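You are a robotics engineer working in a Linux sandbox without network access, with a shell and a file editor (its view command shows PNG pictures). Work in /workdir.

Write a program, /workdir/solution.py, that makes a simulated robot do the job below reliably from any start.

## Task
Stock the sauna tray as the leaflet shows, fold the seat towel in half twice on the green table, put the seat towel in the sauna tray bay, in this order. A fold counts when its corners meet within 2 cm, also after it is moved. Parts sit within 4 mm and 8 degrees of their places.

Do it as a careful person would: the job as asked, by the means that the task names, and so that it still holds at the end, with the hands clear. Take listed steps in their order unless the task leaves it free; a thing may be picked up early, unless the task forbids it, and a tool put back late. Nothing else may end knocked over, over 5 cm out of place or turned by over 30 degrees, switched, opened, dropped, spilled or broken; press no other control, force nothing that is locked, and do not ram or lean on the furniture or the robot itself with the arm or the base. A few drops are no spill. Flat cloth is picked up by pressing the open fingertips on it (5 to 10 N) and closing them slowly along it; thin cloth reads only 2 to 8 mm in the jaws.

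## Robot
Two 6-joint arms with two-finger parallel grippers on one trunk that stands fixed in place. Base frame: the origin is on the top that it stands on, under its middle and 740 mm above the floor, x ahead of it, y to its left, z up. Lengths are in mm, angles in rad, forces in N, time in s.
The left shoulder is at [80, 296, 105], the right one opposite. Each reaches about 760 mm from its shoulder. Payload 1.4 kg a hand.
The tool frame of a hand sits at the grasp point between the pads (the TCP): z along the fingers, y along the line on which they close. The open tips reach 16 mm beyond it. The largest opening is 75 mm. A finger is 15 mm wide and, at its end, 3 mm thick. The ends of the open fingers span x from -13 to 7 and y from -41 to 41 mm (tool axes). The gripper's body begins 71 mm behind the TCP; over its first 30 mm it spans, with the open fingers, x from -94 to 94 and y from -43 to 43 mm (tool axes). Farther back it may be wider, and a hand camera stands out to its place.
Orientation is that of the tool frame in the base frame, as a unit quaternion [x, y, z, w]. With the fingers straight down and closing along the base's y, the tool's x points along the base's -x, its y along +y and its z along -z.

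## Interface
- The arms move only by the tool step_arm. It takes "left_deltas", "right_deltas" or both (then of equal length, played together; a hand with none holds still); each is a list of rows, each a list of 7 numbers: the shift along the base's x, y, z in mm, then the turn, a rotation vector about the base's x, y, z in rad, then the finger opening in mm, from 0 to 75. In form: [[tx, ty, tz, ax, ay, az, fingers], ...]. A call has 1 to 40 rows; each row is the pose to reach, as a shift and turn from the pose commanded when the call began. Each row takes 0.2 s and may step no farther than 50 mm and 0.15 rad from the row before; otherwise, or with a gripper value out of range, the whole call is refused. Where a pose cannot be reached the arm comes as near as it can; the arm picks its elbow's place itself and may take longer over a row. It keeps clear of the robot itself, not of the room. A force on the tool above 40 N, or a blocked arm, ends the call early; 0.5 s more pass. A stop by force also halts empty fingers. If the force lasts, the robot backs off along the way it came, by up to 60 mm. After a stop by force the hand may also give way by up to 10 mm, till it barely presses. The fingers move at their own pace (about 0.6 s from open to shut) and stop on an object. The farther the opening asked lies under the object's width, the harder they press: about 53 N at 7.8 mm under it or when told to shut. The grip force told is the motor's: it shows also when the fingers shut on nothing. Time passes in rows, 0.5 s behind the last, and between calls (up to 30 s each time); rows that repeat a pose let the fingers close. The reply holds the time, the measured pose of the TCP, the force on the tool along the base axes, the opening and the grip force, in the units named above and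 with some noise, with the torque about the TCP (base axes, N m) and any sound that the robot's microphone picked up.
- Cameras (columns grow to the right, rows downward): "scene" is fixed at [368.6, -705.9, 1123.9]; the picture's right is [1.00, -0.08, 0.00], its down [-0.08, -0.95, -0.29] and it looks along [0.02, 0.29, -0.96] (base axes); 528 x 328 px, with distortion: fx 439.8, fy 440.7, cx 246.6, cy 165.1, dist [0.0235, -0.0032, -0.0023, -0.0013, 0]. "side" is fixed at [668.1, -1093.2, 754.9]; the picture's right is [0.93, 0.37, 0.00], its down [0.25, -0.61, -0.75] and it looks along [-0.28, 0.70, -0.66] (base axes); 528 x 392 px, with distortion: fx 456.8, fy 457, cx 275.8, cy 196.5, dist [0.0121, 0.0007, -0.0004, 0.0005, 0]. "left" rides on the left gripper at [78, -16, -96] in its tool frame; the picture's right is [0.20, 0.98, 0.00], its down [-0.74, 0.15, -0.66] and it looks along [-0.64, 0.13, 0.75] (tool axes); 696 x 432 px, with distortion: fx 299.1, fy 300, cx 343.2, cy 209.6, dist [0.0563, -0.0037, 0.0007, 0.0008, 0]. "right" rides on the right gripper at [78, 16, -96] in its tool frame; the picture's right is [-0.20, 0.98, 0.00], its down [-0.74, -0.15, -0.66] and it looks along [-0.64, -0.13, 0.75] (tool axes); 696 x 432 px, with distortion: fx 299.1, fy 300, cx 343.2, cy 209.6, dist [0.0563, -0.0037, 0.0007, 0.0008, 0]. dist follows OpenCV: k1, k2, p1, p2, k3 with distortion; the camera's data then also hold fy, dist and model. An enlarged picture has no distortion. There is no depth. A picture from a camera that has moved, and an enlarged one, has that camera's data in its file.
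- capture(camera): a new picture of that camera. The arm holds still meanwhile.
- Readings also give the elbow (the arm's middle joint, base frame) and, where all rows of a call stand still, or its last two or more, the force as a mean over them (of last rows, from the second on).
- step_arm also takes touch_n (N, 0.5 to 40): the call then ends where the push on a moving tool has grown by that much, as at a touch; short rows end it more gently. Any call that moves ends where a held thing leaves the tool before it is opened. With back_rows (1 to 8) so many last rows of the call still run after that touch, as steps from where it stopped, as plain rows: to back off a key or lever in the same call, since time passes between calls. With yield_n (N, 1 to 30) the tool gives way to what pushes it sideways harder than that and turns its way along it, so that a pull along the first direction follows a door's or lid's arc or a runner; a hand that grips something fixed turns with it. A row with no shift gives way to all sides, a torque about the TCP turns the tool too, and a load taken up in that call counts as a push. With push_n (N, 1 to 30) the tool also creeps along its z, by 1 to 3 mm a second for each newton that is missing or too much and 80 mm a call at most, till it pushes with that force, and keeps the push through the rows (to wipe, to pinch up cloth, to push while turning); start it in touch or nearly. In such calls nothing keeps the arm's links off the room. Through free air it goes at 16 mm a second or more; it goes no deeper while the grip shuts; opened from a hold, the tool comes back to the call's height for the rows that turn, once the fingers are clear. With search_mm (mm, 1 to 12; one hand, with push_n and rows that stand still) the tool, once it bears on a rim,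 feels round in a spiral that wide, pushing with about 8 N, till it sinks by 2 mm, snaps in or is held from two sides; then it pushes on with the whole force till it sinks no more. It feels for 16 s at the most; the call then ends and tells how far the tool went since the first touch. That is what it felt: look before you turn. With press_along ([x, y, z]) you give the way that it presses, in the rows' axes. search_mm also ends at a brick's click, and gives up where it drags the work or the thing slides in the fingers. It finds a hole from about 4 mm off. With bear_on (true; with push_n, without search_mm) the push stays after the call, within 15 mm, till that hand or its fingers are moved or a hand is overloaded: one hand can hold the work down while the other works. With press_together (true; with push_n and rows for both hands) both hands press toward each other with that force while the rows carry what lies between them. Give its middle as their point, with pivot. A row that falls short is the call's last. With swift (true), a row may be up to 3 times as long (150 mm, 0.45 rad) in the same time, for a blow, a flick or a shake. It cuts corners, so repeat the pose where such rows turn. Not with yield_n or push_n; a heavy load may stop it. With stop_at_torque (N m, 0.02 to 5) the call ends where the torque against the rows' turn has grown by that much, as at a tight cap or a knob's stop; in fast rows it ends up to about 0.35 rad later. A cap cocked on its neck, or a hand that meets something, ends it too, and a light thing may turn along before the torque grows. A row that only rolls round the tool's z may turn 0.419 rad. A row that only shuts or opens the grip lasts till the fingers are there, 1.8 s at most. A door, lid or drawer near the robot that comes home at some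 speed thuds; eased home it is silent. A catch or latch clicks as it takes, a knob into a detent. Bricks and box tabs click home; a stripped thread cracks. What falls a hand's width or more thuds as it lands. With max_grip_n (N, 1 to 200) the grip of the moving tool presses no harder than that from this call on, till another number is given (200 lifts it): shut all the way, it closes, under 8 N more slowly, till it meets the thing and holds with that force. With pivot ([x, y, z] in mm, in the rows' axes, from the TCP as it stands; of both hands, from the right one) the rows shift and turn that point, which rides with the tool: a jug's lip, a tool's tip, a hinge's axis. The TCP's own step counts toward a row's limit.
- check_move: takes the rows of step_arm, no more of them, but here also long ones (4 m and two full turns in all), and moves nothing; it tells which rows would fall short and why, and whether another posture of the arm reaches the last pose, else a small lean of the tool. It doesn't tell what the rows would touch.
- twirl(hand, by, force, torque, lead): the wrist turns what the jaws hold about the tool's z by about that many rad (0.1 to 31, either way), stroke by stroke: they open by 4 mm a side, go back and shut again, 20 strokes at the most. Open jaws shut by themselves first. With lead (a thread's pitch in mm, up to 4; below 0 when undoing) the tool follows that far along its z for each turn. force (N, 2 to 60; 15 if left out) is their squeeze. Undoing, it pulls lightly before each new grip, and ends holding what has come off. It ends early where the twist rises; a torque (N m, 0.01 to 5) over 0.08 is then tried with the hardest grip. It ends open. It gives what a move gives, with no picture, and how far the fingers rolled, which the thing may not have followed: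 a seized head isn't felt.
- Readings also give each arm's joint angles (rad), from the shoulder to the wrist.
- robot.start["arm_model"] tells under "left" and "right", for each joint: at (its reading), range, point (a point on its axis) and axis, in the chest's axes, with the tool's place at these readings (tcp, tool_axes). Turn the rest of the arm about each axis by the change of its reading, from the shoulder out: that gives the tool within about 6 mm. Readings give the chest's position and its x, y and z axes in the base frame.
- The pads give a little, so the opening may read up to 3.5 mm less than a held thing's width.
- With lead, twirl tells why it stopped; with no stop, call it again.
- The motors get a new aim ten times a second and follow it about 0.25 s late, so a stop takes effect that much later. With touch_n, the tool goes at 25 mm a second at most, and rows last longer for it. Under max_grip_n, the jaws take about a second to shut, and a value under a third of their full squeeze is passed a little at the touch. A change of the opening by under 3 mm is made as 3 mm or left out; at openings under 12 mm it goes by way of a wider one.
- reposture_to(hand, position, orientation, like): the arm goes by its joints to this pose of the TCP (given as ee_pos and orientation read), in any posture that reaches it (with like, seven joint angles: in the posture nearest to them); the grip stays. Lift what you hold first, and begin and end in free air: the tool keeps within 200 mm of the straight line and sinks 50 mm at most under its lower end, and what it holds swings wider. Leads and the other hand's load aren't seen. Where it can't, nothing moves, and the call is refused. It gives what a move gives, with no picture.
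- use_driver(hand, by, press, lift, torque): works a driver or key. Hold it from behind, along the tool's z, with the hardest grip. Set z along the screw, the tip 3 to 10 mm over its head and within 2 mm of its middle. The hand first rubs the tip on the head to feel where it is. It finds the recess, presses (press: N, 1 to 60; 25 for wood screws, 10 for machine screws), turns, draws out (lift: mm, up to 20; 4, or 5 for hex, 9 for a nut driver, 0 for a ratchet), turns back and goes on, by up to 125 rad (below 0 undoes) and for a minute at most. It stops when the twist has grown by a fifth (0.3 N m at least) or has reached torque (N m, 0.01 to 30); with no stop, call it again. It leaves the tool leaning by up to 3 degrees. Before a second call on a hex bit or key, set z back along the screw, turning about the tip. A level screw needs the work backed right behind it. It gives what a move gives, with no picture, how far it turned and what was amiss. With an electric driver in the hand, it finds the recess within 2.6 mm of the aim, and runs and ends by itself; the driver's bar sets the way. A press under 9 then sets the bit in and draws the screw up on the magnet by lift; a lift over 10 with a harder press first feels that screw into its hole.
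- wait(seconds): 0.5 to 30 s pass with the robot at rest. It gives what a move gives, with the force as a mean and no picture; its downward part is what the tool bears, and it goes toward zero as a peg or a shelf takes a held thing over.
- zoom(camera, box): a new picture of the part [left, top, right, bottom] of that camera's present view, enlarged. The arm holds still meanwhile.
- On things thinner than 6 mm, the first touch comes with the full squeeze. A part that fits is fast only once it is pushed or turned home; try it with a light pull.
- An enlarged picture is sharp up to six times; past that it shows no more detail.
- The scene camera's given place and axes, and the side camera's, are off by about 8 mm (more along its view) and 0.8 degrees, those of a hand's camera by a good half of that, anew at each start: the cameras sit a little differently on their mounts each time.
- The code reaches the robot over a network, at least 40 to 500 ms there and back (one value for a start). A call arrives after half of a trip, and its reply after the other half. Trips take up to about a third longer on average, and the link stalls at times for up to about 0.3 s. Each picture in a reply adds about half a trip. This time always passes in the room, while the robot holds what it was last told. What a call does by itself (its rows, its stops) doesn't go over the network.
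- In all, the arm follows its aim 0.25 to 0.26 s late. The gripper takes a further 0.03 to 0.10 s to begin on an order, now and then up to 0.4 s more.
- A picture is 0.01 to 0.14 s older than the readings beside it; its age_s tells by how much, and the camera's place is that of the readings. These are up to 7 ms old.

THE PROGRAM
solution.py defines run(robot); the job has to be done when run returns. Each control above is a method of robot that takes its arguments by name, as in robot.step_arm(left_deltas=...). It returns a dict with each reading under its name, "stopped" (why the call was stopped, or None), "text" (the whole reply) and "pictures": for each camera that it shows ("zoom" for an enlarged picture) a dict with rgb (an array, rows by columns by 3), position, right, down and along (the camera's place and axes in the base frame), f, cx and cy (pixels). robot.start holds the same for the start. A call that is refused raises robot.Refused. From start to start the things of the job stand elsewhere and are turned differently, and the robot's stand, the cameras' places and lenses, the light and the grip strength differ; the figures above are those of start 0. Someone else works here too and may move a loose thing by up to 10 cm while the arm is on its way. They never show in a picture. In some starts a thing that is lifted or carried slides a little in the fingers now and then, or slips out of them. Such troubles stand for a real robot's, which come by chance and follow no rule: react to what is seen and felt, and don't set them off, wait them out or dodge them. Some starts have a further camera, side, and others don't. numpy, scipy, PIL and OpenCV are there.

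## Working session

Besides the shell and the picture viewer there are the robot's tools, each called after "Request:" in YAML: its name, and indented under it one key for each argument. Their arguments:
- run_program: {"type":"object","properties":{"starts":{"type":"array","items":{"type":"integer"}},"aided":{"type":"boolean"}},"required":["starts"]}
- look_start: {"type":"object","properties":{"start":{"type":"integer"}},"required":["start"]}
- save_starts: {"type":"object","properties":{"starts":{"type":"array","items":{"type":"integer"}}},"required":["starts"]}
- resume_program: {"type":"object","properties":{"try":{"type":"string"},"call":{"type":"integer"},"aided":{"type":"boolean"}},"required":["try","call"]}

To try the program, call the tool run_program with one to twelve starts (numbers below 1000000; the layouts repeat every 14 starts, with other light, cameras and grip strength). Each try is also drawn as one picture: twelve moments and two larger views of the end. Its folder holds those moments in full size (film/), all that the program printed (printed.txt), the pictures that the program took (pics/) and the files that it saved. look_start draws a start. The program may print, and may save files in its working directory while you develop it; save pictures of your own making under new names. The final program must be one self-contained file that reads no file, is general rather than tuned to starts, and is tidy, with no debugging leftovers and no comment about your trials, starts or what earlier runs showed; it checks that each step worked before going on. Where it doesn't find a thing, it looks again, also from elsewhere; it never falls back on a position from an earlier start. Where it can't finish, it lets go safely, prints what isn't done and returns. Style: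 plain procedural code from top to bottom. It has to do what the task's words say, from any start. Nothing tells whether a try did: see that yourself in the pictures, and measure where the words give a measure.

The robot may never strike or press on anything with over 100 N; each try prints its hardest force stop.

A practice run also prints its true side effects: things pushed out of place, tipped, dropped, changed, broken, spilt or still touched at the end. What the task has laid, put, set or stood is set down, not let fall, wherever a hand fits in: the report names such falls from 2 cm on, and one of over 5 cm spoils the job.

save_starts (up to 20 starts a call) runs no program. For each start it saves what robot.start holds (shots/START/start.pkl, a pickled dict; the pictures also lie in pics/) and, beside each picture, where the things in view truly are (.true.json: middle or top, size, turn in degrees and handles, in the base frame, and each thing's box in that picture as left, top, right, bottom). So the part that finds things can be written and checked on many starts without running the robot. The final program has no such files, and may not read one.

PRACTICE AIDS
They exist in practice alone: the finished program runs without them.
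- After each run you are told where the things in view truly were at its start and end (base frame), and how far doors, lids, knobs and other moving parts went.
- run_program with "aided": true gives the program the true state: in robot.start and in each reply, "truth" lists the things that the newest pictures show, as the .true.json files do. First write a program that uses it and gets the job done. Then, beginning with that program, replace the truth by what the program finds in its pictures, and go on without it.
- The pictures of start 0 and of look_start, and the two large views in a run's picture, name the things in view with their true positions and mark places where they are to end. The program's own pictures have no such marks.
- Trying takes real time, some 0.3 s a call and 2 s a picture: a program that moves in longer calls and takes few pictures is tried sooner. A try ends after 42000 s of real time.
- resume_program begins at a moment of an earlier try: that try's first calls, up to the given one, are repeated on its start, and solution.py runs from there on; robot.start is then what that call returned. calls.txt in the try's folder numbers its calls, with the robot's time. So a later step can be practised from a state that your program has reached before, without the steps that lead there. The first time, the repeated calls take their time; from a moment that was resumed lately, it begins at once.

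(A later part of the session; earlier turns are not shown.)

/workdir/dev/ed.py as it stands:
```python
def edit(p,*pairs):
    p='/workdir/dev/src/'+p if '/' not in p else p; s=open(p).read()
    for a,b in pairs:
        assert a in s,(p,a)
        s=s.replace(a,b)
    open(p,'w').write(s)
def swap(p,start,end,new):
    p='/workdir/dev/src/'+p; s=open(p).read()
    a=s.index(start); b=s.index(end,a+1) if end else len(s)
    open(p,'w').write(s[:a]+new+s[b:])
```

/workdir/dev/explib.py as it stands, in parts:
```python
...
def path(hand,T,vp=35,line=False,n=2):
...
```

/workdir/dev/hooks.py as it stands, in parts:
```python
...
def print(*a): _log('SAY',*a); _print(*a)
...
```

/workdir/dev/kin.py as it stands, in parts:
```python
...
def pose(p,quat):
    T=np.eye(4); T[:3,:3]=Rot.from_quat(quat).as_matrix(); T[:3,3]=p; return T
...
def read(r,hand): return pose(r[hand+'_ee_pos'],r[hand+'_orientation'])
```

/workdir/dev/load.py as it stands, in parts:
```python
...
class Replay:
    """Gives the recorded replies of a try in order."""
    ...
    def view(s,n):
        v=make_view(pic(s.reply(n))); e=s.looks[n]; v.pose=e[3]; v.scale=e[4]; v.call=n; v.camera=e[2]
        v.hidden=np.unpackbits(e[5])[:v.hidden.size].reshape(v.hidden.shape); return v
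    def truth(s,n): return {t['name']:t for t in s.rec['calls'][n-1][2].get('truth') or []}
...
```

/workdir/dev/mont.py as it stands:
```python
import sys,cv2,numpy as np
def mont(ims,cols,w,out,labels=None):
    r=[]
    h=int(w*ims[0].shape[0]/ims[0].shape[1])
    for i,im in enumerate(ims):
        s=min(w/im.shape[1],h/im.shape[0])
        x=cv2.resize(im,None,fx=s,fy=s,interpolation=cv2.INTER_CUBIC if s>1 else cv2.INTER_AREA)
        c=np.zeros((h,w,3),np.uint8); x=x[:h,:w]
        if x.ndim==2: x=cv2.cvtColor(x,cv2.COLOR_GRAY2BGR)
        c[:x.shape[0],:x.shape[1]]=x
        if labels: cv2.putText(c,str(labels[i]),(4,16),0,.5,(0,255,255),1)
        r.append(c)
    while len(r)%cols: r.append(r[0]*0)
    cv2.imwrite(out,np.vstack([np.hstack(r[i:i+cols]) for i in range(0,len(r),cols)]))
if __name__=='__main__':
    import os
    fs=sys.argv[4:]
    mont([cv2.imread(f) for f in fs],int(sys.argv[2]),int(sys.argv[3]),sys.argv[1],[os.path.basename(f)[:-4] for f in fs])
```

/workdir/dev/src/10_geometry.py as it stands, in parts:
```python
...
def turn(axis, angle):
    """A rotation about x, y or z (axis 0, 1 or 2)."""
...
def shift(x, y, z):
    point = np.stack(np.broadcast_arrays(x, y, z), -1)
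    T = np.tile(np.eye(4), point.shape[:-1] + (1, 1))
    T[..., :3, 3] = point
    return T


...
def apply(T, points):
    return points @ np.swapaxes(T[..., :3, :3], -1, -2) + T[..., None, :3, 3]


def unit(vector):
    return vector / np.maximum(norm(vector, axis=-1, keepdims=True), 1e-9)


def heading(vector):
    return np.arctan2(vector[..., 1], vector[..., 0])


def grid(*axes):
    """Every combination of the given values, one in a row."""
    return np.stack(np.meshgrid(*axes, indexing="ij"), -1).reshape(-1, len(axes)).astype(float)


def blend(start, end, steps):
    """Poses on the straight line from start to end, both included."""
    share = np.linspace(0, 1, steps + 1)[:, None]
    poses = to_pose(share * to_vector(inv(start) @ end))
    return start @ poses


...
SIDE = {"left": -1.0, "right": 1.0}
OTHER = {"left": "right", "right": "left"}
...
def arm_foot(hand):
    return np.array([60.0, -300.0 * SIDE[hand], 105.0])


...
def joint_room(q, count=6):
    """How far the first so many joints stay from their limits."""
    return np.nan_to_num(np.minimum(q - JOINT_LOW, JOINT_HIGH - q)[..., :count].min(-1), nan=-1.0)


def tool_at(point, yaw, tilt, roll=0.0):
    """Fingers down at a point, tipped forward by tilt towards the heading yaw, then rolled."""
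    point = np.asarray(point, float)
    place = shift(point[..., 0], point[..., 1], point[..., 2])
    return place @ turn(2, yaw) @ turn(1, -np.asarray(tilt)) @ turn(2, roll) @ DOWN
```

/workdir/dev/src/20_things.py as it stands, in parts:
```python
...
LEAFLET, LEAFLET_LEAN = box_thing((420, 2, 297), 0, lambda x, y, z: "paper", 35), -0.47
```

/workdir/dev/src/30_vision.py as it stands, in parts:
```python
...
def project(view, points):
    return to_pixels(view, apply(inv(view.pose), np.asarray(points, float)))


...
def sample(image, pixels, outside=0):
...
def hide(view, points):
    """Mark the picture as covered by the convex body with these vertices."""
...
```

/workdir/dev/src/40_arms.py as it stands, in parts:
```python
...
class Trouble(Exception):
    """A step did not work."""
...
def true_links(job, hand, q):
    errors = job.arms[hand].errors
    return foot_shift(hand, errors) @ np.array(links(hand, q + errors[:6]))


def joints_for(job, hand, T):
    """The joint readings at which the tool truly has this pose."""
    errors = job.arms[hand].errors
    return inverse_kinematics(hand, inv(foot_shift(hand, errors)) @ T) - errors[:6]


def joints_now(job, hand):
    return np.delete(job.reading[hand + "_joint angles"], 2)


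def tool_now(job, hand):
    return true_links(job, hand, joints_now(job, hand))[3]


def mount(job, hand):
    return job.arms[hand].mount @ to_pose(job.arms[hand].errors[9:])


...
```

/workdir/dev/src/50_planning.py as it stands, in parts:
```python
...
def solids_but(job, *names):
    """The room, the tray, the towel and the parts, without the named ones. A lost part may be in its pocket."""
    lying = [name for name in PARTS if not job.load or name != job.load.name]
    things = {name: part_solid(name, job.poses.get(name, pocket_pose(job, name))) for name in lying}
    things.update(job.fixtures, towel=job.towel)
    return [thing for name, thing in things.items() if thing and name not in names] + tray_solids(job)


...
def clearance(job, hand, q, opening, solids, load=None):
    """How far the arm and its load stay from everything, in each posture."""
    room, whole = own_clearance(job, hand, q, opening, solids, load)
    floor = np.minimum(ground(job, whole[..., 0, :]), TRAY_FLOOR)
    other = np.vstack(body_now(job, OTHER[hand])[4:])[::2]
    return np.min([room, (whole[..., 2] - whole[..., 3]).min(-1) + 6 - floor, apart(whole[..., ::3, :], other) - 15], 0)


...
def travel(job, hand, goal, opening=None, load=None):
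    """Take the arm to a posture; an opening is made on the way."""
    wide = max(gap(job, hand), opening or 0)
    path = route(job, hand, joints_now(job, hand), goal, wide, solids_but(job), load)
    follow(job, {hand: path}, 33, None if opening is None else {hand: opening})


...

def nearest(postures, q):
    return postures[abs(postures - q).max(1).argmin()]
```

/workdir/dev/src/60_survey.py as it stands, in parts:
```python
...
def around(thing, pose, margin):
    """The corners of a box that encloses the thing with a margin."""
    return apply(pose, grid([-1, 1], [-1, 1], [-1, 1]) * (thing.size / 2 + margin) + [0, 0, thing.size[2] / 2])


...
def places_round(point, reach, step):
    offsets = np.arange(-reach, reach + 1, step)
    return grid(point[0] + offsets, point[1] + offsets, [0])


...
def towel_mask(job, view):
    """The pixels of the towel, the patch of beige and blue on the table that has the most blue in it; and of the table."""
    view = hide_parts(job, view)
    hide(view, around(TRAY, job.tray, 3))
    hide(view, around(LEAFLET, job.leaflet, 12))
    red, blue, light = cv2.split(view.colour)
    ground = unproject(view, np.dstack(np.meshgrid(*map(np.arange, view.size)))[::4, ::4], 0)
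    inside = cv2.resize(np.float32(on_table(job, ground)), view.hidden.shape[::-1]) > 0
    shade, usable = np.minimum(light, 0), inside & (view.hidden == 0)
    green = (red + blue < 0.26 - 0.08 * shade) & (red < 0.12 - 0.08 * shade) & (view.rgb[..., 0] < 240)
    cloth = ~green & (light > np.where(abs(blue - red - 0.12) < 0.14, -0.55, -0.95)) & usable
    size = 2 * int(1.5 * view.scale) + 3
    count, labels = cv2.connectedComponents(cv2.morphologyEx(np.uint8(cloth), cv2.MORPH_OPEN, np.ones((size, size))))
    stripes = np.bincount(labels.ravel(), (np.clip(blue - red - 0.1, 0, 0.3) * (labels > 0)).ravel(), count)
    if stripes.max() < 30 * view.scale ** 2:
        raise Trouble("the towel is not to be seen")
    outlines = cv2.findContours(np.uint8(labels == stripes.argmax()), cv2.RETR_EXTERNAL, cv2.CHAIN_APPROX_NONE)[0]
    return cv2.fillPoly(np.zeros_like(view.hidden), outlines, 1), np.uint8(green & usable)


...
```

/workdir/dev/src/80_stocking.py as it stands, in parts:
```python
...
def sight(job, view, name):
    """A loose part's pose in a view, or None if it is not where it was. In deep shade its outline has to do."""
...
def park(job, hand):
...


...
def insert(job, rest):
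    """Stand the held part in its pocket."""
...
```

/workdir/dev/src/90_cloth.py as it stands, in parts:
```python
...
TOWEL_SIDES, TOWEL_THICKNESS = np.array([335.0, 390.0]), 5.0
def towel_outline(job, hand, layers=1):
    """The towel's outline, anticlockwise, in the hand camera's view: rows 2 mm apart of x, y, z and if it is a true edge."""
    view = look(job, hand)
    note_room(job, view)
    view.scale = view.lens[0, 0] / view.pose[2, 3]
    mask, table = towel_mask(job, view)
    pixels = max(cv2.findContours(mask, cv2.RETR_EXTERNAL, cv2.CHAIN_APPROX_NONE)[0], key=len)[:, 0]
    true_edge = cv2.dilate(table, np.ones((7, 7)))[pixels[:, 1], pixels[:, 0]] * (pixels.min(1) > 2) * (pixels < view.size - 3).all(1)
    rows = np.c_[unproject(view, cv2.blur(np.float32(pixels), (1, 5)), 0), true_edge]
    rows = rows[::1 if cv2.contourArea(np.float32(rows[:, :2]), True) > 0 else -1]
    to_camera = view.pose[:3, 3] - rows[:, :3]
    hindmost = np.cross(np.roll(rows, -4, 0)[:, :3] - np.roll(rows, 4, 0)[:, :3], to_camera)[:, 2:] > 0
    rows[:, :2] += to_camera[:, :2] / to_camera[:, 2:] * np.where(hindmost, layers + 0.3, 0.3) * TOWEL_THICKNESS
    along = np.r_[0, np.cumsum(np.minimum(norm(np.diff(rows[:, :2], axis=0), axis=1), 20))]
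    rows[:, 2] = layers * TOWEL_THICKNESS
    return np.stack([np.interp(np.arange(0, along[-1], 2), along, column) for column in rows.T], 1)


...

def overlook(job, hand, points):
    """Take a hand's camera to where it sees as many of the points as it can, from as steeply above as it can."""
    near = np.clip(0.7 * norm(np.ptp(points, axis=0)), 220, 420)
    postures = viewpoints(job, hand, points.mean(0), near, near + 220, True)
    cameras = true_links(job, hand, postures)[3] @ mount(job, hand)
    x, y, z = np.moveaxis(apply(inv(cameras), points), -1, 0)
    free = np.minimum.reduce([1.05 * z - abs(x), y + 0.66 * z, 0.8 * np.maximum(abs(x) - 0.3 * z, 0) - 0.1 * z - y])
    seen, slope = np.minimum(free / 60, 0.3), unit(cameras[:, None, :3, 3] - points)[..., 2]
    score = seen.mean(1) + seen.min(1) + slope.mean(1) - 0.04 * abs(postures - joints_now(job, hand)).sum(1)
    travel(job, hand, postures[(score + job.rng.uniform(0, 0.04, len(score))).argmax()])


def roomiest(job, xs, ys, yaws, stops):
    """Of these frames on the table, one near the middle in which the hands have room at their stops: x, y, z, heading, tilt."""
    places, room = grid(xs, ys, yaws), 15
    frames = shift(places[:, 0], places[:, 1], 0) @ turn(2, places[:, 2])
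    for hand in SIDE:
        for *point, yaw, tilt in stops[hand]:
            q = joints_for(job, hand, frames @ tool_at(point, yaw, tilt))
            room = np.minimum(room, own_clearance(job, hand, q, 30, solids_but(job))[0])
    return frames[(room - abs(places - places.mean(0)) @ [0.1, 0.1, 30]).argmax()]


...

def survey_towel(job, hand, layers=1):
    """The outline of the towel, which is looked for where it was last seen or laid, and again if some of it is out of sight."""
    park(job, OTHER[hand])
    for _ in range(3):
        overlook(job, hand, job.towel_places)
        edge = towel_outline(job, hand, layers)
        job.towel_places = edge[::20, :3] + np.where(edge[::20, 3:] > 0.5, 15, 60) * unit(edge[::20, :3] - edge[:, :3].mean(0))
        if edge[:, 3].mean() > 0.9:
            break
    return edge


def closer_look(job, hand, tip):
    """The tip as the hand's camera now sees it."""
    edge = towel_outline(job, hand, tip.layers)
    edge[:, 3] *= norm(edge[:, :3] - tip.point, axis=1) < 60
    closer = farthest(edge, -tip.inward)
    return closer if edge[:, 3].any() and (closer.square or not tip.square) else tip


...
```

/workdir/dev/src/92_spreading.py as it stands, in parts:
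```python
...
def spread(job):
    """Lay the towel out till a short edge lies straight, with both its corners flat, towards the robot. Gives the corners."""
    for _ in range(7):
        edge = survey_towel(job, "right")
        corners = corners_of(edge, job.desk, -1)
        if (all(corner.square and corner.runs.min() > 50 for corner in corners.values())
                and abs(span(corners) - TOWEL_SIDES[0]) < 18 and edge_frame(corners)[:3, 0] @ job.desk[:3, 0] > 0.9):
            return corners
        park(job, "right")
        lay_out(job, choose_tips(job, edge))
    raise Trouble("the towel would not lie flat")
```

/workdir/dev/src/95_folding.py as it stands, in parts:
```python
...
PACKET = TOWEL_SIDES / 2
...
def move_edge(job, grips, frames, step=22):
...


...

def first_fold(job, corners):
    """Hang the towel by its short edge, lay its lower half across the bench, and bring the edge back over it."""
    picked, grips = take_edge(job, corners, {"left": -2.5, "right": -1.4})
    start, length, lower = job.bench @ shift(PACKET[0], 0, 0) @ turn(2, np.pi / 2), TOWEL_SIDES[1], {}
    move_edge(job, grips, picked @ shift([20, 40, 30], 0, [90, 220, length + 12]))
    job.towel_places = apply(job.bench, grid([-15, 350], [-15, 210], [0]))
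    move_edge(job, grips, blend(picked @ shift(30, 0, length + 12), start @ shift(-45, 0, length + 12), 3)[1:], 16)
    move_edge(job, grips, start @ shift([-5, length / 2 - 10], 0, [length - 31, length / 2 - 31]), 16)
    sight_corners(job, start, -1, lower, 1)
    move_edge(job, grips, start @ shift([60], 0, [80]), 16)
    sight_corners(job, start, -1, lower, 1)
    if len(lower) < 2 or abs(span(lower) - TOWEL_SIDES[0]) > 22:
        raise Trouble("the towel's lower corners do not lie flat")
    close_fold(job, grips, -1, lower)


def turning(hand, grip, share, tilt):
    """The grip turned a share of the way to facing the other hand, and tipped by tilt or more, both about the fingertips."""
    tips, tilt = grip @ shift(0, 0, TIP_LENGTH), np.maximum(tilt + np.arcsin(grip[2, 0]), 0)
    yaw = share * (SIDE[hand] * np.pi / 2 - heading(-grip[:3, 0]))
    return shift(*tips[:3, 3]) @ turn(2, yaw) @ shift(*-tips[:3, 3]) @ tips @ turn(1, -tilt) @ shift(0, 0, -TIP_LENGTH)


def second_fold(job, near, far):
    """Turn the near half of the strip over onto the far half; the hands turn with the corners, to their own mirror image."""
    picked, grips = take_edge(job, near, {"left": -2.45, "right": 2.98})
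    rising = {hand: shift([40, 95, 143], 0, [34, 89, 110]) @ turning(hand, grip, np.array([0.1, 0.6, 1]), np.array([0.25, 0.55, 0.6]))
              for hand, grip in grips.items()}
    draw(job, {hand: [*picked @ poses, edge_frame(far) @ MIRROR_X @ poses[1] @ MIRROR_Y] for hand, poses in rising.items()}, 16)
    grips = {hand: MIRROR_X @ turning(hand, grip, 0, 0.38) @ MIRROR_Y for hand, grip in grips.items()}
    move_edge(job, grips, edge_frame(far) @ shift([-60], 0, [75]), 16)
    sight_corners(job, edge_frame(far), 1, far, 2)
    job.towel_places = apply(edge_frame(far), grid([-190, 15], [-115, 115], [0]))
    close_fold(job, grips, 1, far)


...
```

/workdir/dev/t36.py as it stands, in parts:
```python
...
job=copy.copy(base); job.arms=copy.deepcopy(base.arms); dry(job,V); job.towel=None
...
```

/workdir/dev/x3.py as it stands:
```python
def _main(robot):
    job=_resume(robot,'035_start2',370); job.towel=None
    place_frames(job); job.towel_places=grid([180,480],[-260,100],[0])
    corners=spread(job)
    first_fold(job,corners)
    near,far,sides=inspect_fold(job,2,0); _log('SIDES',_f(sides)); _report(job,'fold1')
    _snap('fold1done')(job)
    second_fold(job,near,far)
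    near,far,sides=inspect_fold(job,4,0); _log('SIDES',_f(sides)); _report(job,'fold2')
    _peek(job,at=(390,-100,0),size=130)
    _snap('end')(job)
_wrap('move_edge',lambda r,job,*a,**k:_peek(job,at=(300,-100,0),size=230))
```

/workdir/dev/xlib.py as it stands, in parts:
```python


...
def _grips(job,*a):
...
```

View /workdir/tmp/m.png

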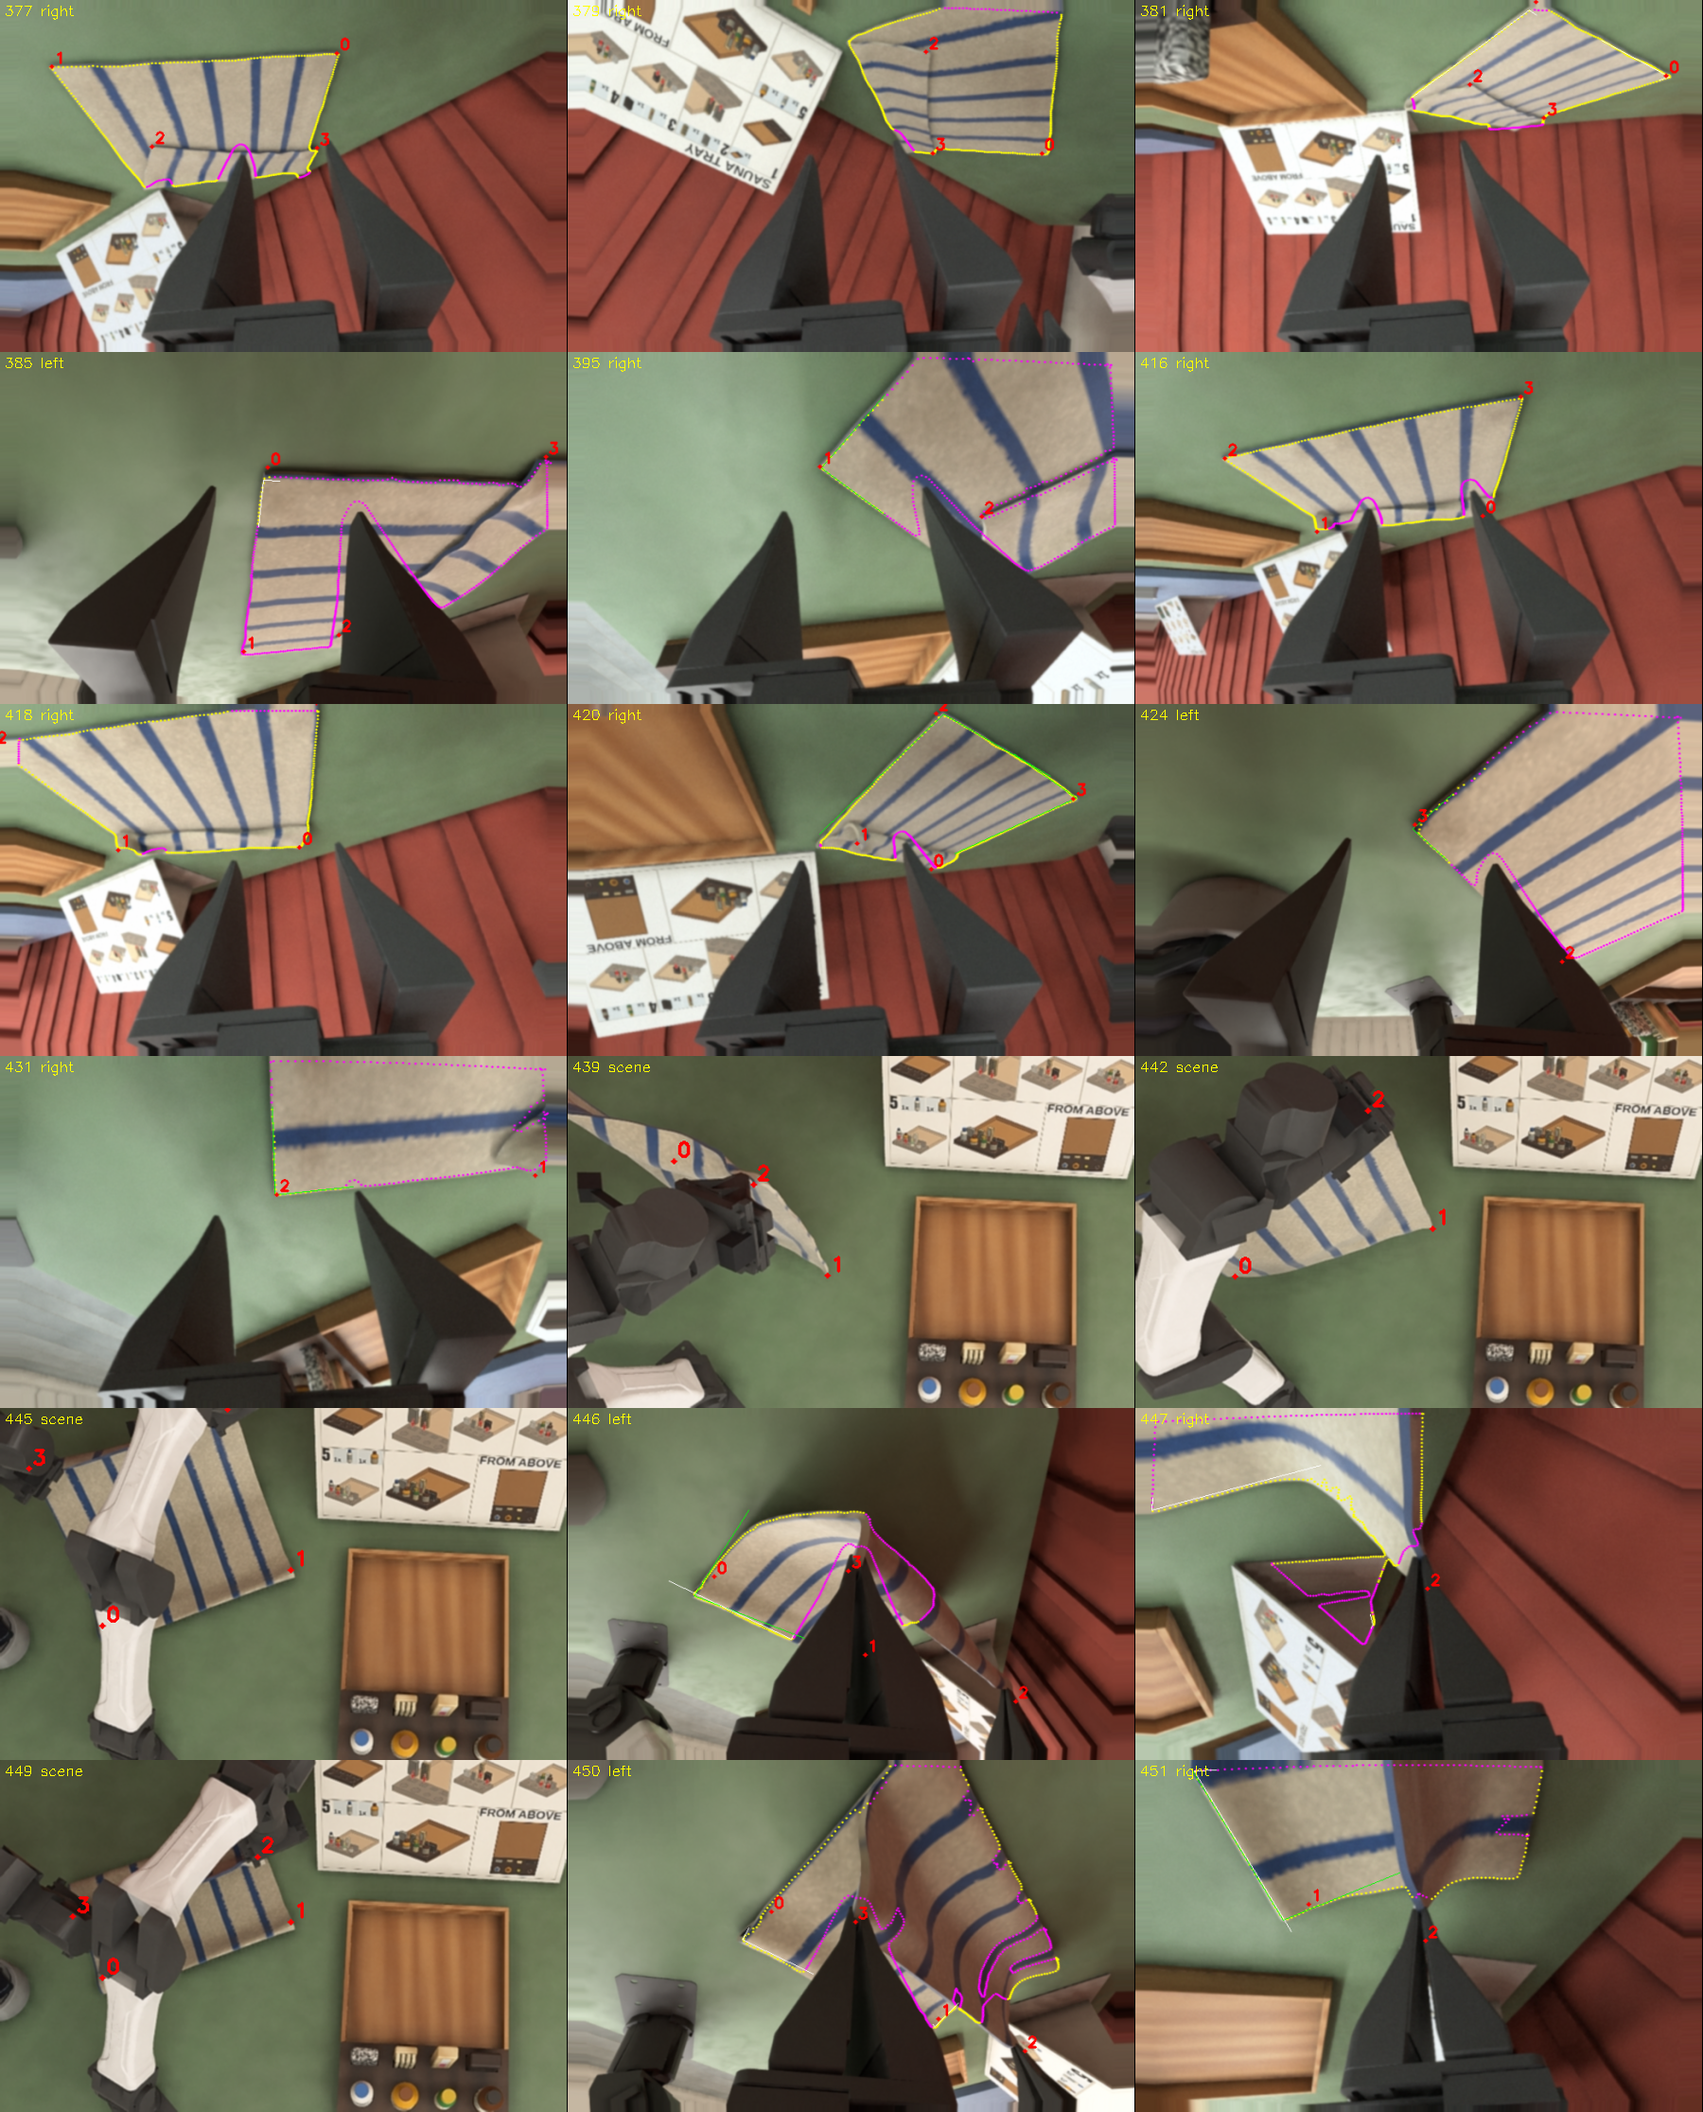

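```bash
cd /workdir && cut -c1-200 runs/045_start2/log.txt | grep -v "step" | head -28; grep -n "viewpoints(" dev/src/*.py | cut -c1-170
```

```text
374 t653 PLACE_FRAMES
374 t653 SPREAD
377 t658  outline right 790 TRUE 211 78 3 | 248 -253 3 | 384 -182 8 | 424 130 4 open 0.73
379 t663  outline right 624 TRUE 211 78 3 | 248 -253 3 | 384 -182 8 | 424 130 4 open 0.73
381 t665  outline right 715 TRUE 211 78 3 | 248 -253 3 | 384 -182 8 | 424 130 4 open 0.73
381 t665  corner 208 85 BLUNT 102 runs [ 12 220] true#0 err -2.8 6.8 2.0
381 t665  corner 256 -250 BLUNT 88 runs [ 12 220] true#1 err 7.6 2.6 2.0
383 t673  corner 256 -250 BLUNT 88 runs [ 12 220] true#1 err 7.6 2.6 2.0
383 t673  corner 208 82 BLUNT 119 runs [ 16 220] true#0 err -3.0 4.1 2.0
383 t673  corner 526 -179 BLUNT 134 runs [12 92] true#2 err 141.8 3.3 -3.0
383 t673 LAY_OUT
383 t673 TAKE_TIP left
385 t676  outline left 828 TRUE 211 78 3 | 248 -253 3 | 384 -182 8 | 424 130 4 open 0.73
385 t676  corner 210 68 BLUNT 91 runs [12 46] true#0 err -0.7 -10.0 2.0
385 t676 PINCH
392 t690 PINCHED left 2.4 0.7 -0.4 3.7 yaw -87 lean 8
392 t690 TAKE_TIP right
395 t696  outline right 582 TRUE 235 71 14 | 248 -252 3 | 384 -182 8 | 424 130 4 open 0.72
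395 t696  corner 249 -252 square 90 runs [62 70] true#1 err 1.2 0.3 2.0
395 t696 PINCH
401 t708 PINCHED right 2.4 -3.9 1.0 -0.4 yaw -29 lean 8
402 t711 STRETCH
409 t732 RELEASE left
411 t736 RELEASE right
416 t746  outline right 798 TRUE 429 94 20 | 422 -223 42 | 271 -297 3 | 161 20 7 open 0.68
418 t748  outline right 632 TRUE 429 94 20 | 422 -223 42 | 271 -297 3 | 161 20 7 open 0.68
420 t753  outline right 794 TRUE 429 94 20 | 422 -223 42 | 271 -297 3 | 161 20 7 open 0.68
420 t753  corner 156 30 square 89 runs [220 220] true#3 err -5.5 9.9 -2.0
dev/src/50_planning.py:127:def viewpoints(job, hand, point, near, far, steep=False):
dev/src/60_survey.py:241:    for q in tour(job, "right", viewpoints(job, "right", apply(job.tray, np.array([[0, -50, 30]]))[0], 280, 420), 9):
dev/src/60_survey.py:299:            for q in tour(job, hand, viewpoints(job, hand, point, reach - 100, reach + 100, True), count):
dev/src/80_stocking.py:32:    postures = viewpoints(job, hand, point + unit(outward) * max(220 - norm(outward), 0), near, far)
dev/src/90_cloth.py:91:    postures = viewpoints(job, hand, points.mean(0), near, near + 220, True)
```

```bash
cd /workdir && cat > /tmp/a.py <<'EOF'
exec(open('/workdir/dev/load.py').read())
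for run,n,a,b in (('045_start2',385,0,3),('045_start2',385,0,1),('045_start2',424,3,0),('045_start2',395,1,0),('042_start2',405,None,None)):
    R=Replay(run); v=R.view(n); C=np.array(R.truth(n)['seat towel']['own_corners'])
    if a is None: print(C); continue
    d=unit((C[b]-C[a])*[1,1,0]); nrm=np.cross(d,[0,0,1]); nrm*=np.sign(nrm@(C.mean(0)-C[a]))
    t=np.arange(-14,13,2); P=(C[a]*[1,1,0]+[0,0,2])+np.arange(10,40,2)[:,None,None]*d+t[:,None]*nrm
    c=sample(v.colour,project(v,P)).mean(0); print(run,n,a,b,v.pose[:3,3].round()); print(np.vstack([t,c.T]))
EOF
python3 /tmp/a.py
```

```text
045_start2 385 0 3 [180. 161. 154.]
[[-14.   -12.   -10.    -8.    -6.    -4.    -2.     0.     2.     4.     6.     8.    10.    12.  ]
 [  0.02   0.02   0.03   0.03   0.03   0.04   0.05   0.06   0.1    0.18   0.27   0.14   0.08   0.17]
 [  0.01   0.01   0.02   0.02   0.01   0.01   0.01   0.    -0.04  -0.07   0.02   0.31   0.39   0.2 ]
 [ -0.11  -0.11  -0.11  -0.12  -0.14  -0.17  -0.25  -0.44  -0.83  -1.11  -0.92  -0.57  -0.21   0.16]]
045_start2 385 0 1 [180. 161. 154.]
[[-14.   -12.   -10.    -8.    -6.    -4.    -2.     0.     2.     4.     6.     8.    10.    12.  ]
 [  0.02   0.02   0.02   0.02   0.02   0.04   0.16   0.21   0.21   0.21   0.21   0.21   0.21   0.21]
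 [  0.07   0.07   0.07   0.07   0.08   0.09   0.12   0.11   0.1    0.1    0.1    0.1    0.09   0.09]
 [  0.18   0.17   0.16   0.11   0.02  -0.12   0.21   0.31   0.3    0.3    0.3    0.29   0.29   0.29]]
045_start2 424 3 0 [178. 110. 154.]
[[-14.   -12.   -10.    -8.    -6.    -4.    -2.     0.     2.     4.     6.     8.    10.    12.  ]
 [  0.01   0.02   0.03   0.03   0.05   0.08   0.15   0.23   0.06   0.07   0.19   0.21   0.22   0.22]
 [  0.01   0.01   0.02   0.02   0.01  -0.03  -0.08   0.06   0.4    0.37   0.16   0.1    0.09   0.09]
 [ -0.03  -0.04  -0.08  -0.14  -0.31  -0.68  -0.99  -0.69  -0.39  -0.09   0.27   0.36   0.37   0.38]]
045_start2 395 1 0 [ 186. -202.  164.]
[[-14.   -12.   -10.    -8.    -6.    -4.    -2.     0.     2.     4.     6.     8.    10.    12.  ]
 [ -0.04  -0.05  -0.05  -0.05  -0.05  -0.03   0.06   0.17   0.19   0.2    0.2    0.2    0.2    0.2 ]
 [ -0.06  -0.07  -0.06  -0.06  -0.05  -0.02   0.11   0.09   0.06   0.06   0.06   0.06   0.06   0.06]
 [ -0.26  -0.28  -0.3   -0.36  -0.46  -0.59  -0.38  -0.05   0.02   0.02   0.02   0.01   0.01   0.03]]
[[ 246.   49.   85.]
 [ 335. -250.   89.]
 [ 268. -287.    3.]
 [ 151.   28.    6.]]
```

```bash
cd /workdir && cat > /tmp/e.py <<'EOF'
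import sys; sys.path.insert(0,'/workdir/dev')
from ed import *
swap('50_planning.py','def viewpoints(','def nearest(','''def outlook(cameras, points):
    """How well hand cameras see the points: all of them past the shut fingers, and from steeply above."""
    x, y, z = np.moveaxis(apply(inv(cameras), points), -1, 0)
    free = np.minimum.reduce([1.05 * z - abs(x), y + 0.66 * z, np.maximum(abs(x) - 0.12 * z, 0) - 0.1 * z - y])
    seen = np.minimum(free / 60, 0.3)
    return seen.mean(1) + seen.min(1) + unit(cameras[:, None, :3, 3] - points)[..., 2].mean(1)


def viewpoints(job, hand, point, near, far, spread=None):
    """Postures in which the hand is well clear and its camera sees a point past the fingers.

    With points that are spread round it, only those that overlook them well are given, the best first.
    """
    low, high, count = [-0.7, -0.6, -1.1, near, -0.3, -0.5], [0.7, 1.0, 1.1, far, 0.3, -0.2], 2500
    if spread is not None:
        low, high, count = [-0.7, -0.6, -1.9, near, -0.65, -0.45], [0.7, 1.2, 1.9, far, 0.65, -0.1], 20000
    yaw, tilt, roll, reach, column, row = np.random.default_rng(1).uniform(low, high, (count, 6)).T
    tools = tool_at(np.zeros((count, 3)), heading(point - arm_foot(hand)) + yaw, tilt, roll)
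    sight_line = reach[:, None] * unit(np.c_[column, row, np.ones(count)])
    tools[:, :3, 3] = point - apply(tools @ mount(job, hand), sight_line[:, None])[:, 0]
    q = joints_for(job, hand, tools)
    usable = (joint_room(q) > 0.1) & (q[:, 1] > -0.6) & (tools[:, 2, 3] > 140)
    q = q[usable]
    if spread is not None:
        q = q[np.argsort(-outlook(tools[usable] @ mount(job, hand), spread))[:600]]
    room = clearance(job, hand, q, 75, solids_but(job))
    q = q[room > np.clip(room.max(initial=0) - 8, 10, 35)]
    if not len(q):
        raise Trouble(f"the {hand} camera can't get a view")
    return q


''')
edit('60_survey.py',('reach + 100, True)','reach + 100, point[None])'),
('''    hide(view, around(LEAFLET, job.leaflet, 12))
    red''','''    for thing in (job.fixtures["leaflet"], job.fixtures["trunk"]):
        hide(view, apply(inv(thing.inverse), grid([-1, 1], [-1, 1], [-1, 1]) * (thing.half + [10, 5, 5])))
    red'''),
('the most blue in it; and of the table."""','the most blue in it; and those where it could be hidden."""'),
('np.uint8(green & usable)','np.uint8(~usable)'))
swap('90_cloth.py','def overlook(','def roomiest(','''def overlook(job, hand, points):
    """Take a hand's camera to where it sees as many of the points as it can, from as steeply above as it can."""
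    near = np.clip(0.7 * norm(np.ptp(points, axis=0)), 220, 380)
    postures = viewpoints(job, hand, points.mean(0), near, near + 240, points)
    score = outlook(true_links(job, hand, postures)[3] @ mount(job, hand), points) - 0.03 * abs(postures - joints_now(job, hand)).sum(1)
    travel(job, hand, postures[(score + job.rng.uniform(0, 0.05, len(score))).argmax()], 14)


''')
edit('90_cloth.py',('''    mask, table = towel_mask(job, view)
''','''    mask, blind = towel_mask(job, view)
'''),('cv2.dilate(table, np.ones((7, 7)))[pixels[:, 1], pixels[:, 0]] * (pixels.min(1) > 2) * (pixels < view.size - 3).all(1)','1 - cv2.dilate(blind, np.ones((9, 9)), borderValue=1)[pixels[:, 1], pixels[:, 0]]'),
('np.where(edge[::20, 3:] > 0.5, 15, 60)','np.where(edge[::20, 3:] > 0.5, 10, 40)'),('edge[:, 3].mean() > 0.9','edge[:, 3].mean() > 0.85'))
edit('95_folding.py',('''    start, length, lower = job.bench @ shift(PACKET[0], 0, 0) @ turn(2, np.pi / 2), TOWEL_SIDES[1], {}
    move_edge(job, grips, picked @ shift([20, 40, 30], 0, [90, 220, length + 12]))
''','''    start, lower = job.bench @ shift(PACKET[0], 0, 0) @ turn(2, np.pi / 2), {}
    move_edge(job, grips, picked @ shift([20, 40, 30], 0, [90, 220, 400]))
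'''),('''blend(picked @ shift(30, 0, length + 12), start @ shift(-45, 0, length + 12), 3)[1:], 16)
    move_edge(job, grips, start @ shift([-5, length / 2 - 10], 0, [length - 31, length / 2 - 31]), 16)
''','''blend(picked @ shift(30, 0, 400), start @ shift(-110, -40, 400), 3)[1:], 16)
    move_edge(job, grips, start @ shift([-80, 40, 210], [-35, 0, 0], [360, 335, 190]), 16)
'''))
EOF
python3 /tmp/e.py; python3 dev/t36.py | grep -v plan | head -9
cat > /tmp/a.py <<'EOF'
exec(open('/workdir/dev/t36.py').read().split("c=spread(job)")[0])
park(job,'right'); park(job,'left')
for name,P in (('laid',apply(job.desk,grid([20,290],[-180,180],[0]))),('heap',places_round((250,-140),120,120)),('strip',apply(job.bench, grid([-15, 350], [-15, 210], [0]))),('packet',apply(job.bench, grid([150, 350], [-15, 210], [0])))):
  for h in SIDE:
    t=time.time(); overlook(job,h,P); C=tool_now(job,h)@mount(job,h); l=apply(inv(C),P); print(name,h,C[:3,3].round(),outlook(C[None],P),(l[:,:2]/l[:,2:])[[0,1,-2,-1]].ravel(),time.time()-t); park(job,h)
EOF
python3 /tmp/a.py
```

```text
0.09338498115539551 [ 687.64 -341.22] [(array([ 160., -120.]), np.float64(0.2)), (array([127., -85.]), np.float64(-0.44000000000000006))]
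   l[24 32 32] lean[ 8 14 50][209.  42. 416.]h-136 r[51 33 33] lean[ 8 20 57][ 268. -249.  416.]h-71 pair [124 127 144]
   l[30 22 22] lean[52 61 70][ 142. -191.  416.]h-74 r[32 32 33] lean[54 55 55][ 410. -318.  416.]h-24 pair [165 139  68]
   l[25 31 33] lean[59 42 11][242. 116. 206.]h-79 r[34 32 37] lean[48 45 37][510. -12. 206.]h-20 pair [ 68  86 111]
   l[39] lean[8][178. -20.  96.]h-78 r[57] lean[8][ 446. -147.   96.]h-15 pair [67]
   l[64 40] lean[8 8][152. -74.  40.]h-78 r[57 60] lean[8 8][ 420. -201.   40.]h-15 pair [56 35]
   l[33] lean[8][152. -74.  27.]h-78 r[67] lean[8][ 420. -201.   27.]h-15 pair [35]
   l[15] lean[8][132. -78.  94.]h-78 r[58] lean[8][ 415. -220.   94.]h-15 pair [38]
second
0.09043288230895996 [ 687.64 -341.22] [(array([ 160., -120.]), np.float64(0.2)), (array([127., -85.]), np.float64(-0.44000000000000006))]
laid left [ 87. 196. 370.] [1.3] [ 0.09 -0.61  0.84 -0.54  0.07 -0.15  0.54  0.17] 0.09095120429992676
laid right [  71. -233.  263.] [1.03] [-0.79 -0.37  0.47 -0.55 -0.44  0.2   0.27 -0.01] 0.07079911231994629
heap left [227. 196. 337.] [1.27] [-0.67 -0.03 -0.79 -0.2  -0.18 -0.31 -0.17 -0.56] 0.08443903923034668
heap right [-28. -80. 314.] [0.96] [-0.89 -0.08 -0.59 -0.36 -0.18 -0.04 -0.01 -0.2 ] 1.3511793613433838
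strip left [246. 303. 375.] [1.28] [-0.54  0.08 -0.71 -0.34  0.01 -0.15  0.07 -0.49] 0.07354474067687988
strip right [ 265. -360.  263.] [1.21] [ 0.85 -0.38  0.49  0.02 -0.39 -0.47 -0.26 -0.03] 0.07240080833435059
packet left [153. -75. 438.] [1.45] [ 0.63 -0.59  0.8  -0.    0.2  -0.36  0.35  0.04] 0.06876063346862793
packet right [294. -62. 491.] [1.54] [-0.85  0.07 -0.8  -0.54 -0.34  0.07 -0.28 -0.37] 0.08520269393920898
```

```bash
cd /workdir && cat > /tmp/e.py <<'EOF'
import sys; sys.path.insert(0,'/workdir/dev')
from ed import *
swap('90_cloth.py','def survey_towel(','def closer_look(','''def survey_towel(job, first, layers=1):
    """The outline of the towel, which is looked for where it was last seen or laid, and again if some of it is out of sight."""
    edges = []
    for hand in (first, OTHER[first], first):
        park(job, OTHER[hand])
        overlook(job, hand, job.towel_places)
        edges.append(towel_outline(job, hand, layers))
        edge = max(edges, key=lambda edge: edge[:, 3].mean())
        job.towel_places = edge[::20, :3] + np.where(edge[::20, 3:] > 0.5, 10, 40) * unit(edge[::20, :3] - edge[:, :3].mean(0))
        if edge[:, 3].mean() > 0.85:
            break
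    park(job, hand)
    return edge


''')
edit('92_spreading.py',('''        park(job, "right")
''',''),('survey_towel(job, "right")','survey_towel(job, "left")'))
s=open('/workdir/dev/src/95_folding.py').read()
a=s.index('def turning('); b=s.index('def second_fold('); t=s[a:b]; s=s[:a]+s[b:]
s=s.replace('def first_fold(',t+'def first_fold(').replace('''    start, lower = job.bench''','''    grips["left"] = turning("left", grips["left"], 0, 0.2)
    start, lower = job.bench''')
open('/workdir/dev/src/95_folding.py','w').write(s)
EOF
python3 /tmp/e.py; python3 dev/t36.py | grep -v plan | head -9; sed -i "s/(job,at=(300,-100,0),size=230))/(job,at=(300,-100,0),size=230) if tool_now(job,'left')[2,3]<250 else 0)/" dev/x3.py; sh dev/build.sh dev/xlib.py dev/x3.py
```

```text
0.08417630195617676 [ 687.64 -341.22] [(array([ 160., -120.]), np.float64(0.2)), (array([127., -85.]), np.float64(-0.44000000000000006))]
   l[24 34 32] lean[13 15 49][211.  45. 416.]h-144 r[51 33 33] lean[ 8 20 57][ 268. -249.  416.]h-71 pair [124 146 149]
   l[34 34 24] lean[51 60 71][ 141. -188.  416.]h-79 r[32 32 33] lean[54 55 55][ 410. -318.  416.]h-24 pair [167 141  71]
   l[24 31 32] lean[59 41 13][241. 119. 206.]h-80 r[34 32 37] lean[48 45 37][510. -12. 206.]h-20 pair [ 71  89 120]
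   l[76] lean[13][177. -17.  96.]h-80 r[57] lean[8][ 446. -147.   96.]h-15 pair [111]
   l[59 32] lean[13 13][151. -71.  40.]h-80 r[57 60] lean[8 8][ 420. -201.   40.]h-15 pair [99 78]
   l[30] lean[13][151. -71.  27.]h-80 r[67] lean[8][ 420. -201.   27.]h-15 pair [78]
   l[10] lean[13][132. -75.  94.]h-80 r[58] lean[8][ 415. -220.   94.]h-15 pair [81]
second
```

Request:
resume_program:
  try: "045_start2"
  call: 413
  aided: true

```text
start 2: the program ran to its end; ended at 957 s after 103 calls; force stops 0; side effects: none; picture: runs/046_start2/film.png
truly, at the start (base frame, mm): tar shampoo bottle middle [453.0, -198.0, 57.0], turned -25.0 degrees; lotion bottle middle [154.0, -330.0, 52.0], turned 131.0 degrees; birch scent bottle middle [250.0, -316.0, 49.0], turned -47.0 degrees; sauna honey bottle middle [179.0, -428.0, 40.0], turned -138.0 degrees; tar soap bar middle [300.0, -375.0, 35.0], turned 103.0 degrees; sauna sand timer middle [482.0, -267.0, 9.0], turned -44.0 degrees; nail brush middle [354.0, -253.0, 43.0], turned -136.0 degrees; pumice stone middle [242.0, -461.0, 38.0], turned 78.0 degrees; seat towel middle [217.0, -139.0, 21.0], its own corners [[182.0, -137.0, 3.0], [99.0, -172.0, 3.0], [236.0, -263.0, 3.0], [270.0, 8.0, 3.0]], 29% lying open; green table top [375.0, -191.0, 0.0], turned -45.0 degrees; sauna tray bay top [541.0, -463.0, 5.0], turned -45.0 degrees; sauna tray middle [502.0, -502.0, 15.0], turned -45.0 degrees
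truly, at the end (base frame, mm): tar shampoo bottle middle [466.0, -675.0, 63.0], turned -69.0 degrees; lotion bottle middle [330.0, -537.0, 58.0], turned 11.0 degrees; birch scent bottle middle [420.0, -629.0, 55.0], turned 147.0 degrees; sauna honey bottle middle [378.0, -584.0, 46.0], turned 117.0 degrees; tar soap bar middle [504.0, -628.0, 41.0], turned 135.0 degrees; sauna sand timer middle [458.0, -583.0, 71.0], turned -45.0 degrees; nail brush middle [418.0, -540.0, 49.0], turned -45.0 degrees; pumice stone middle [372.0, -497.0, 44.0], turned 134.0 degrees; seat towel middle [380.0, -141.0, 12.0], its own corners [[423.0, -236.0, 22.0], [428.0, -260.0, 6.0], [432.0, -254.0, 12.0], [418.0, -251.0, 15.0]], 27% lying open; green table top [375.0, -191.0, 0.0], turned -45.0 degrees; sauna tray bay top [541.0, -463.0, 5.0], turned -45.0 degrees
431 t870 STACK fold1 -172 -14 3 | 164 7 6 | 163 14 14 | -154 -7 18 max 337
472 t957 STACK fold2 7 -8 6 | 8 -1 12 | -6 -4 15 | -8 12 22 max 25
473 t957 END cpu 3 8
```

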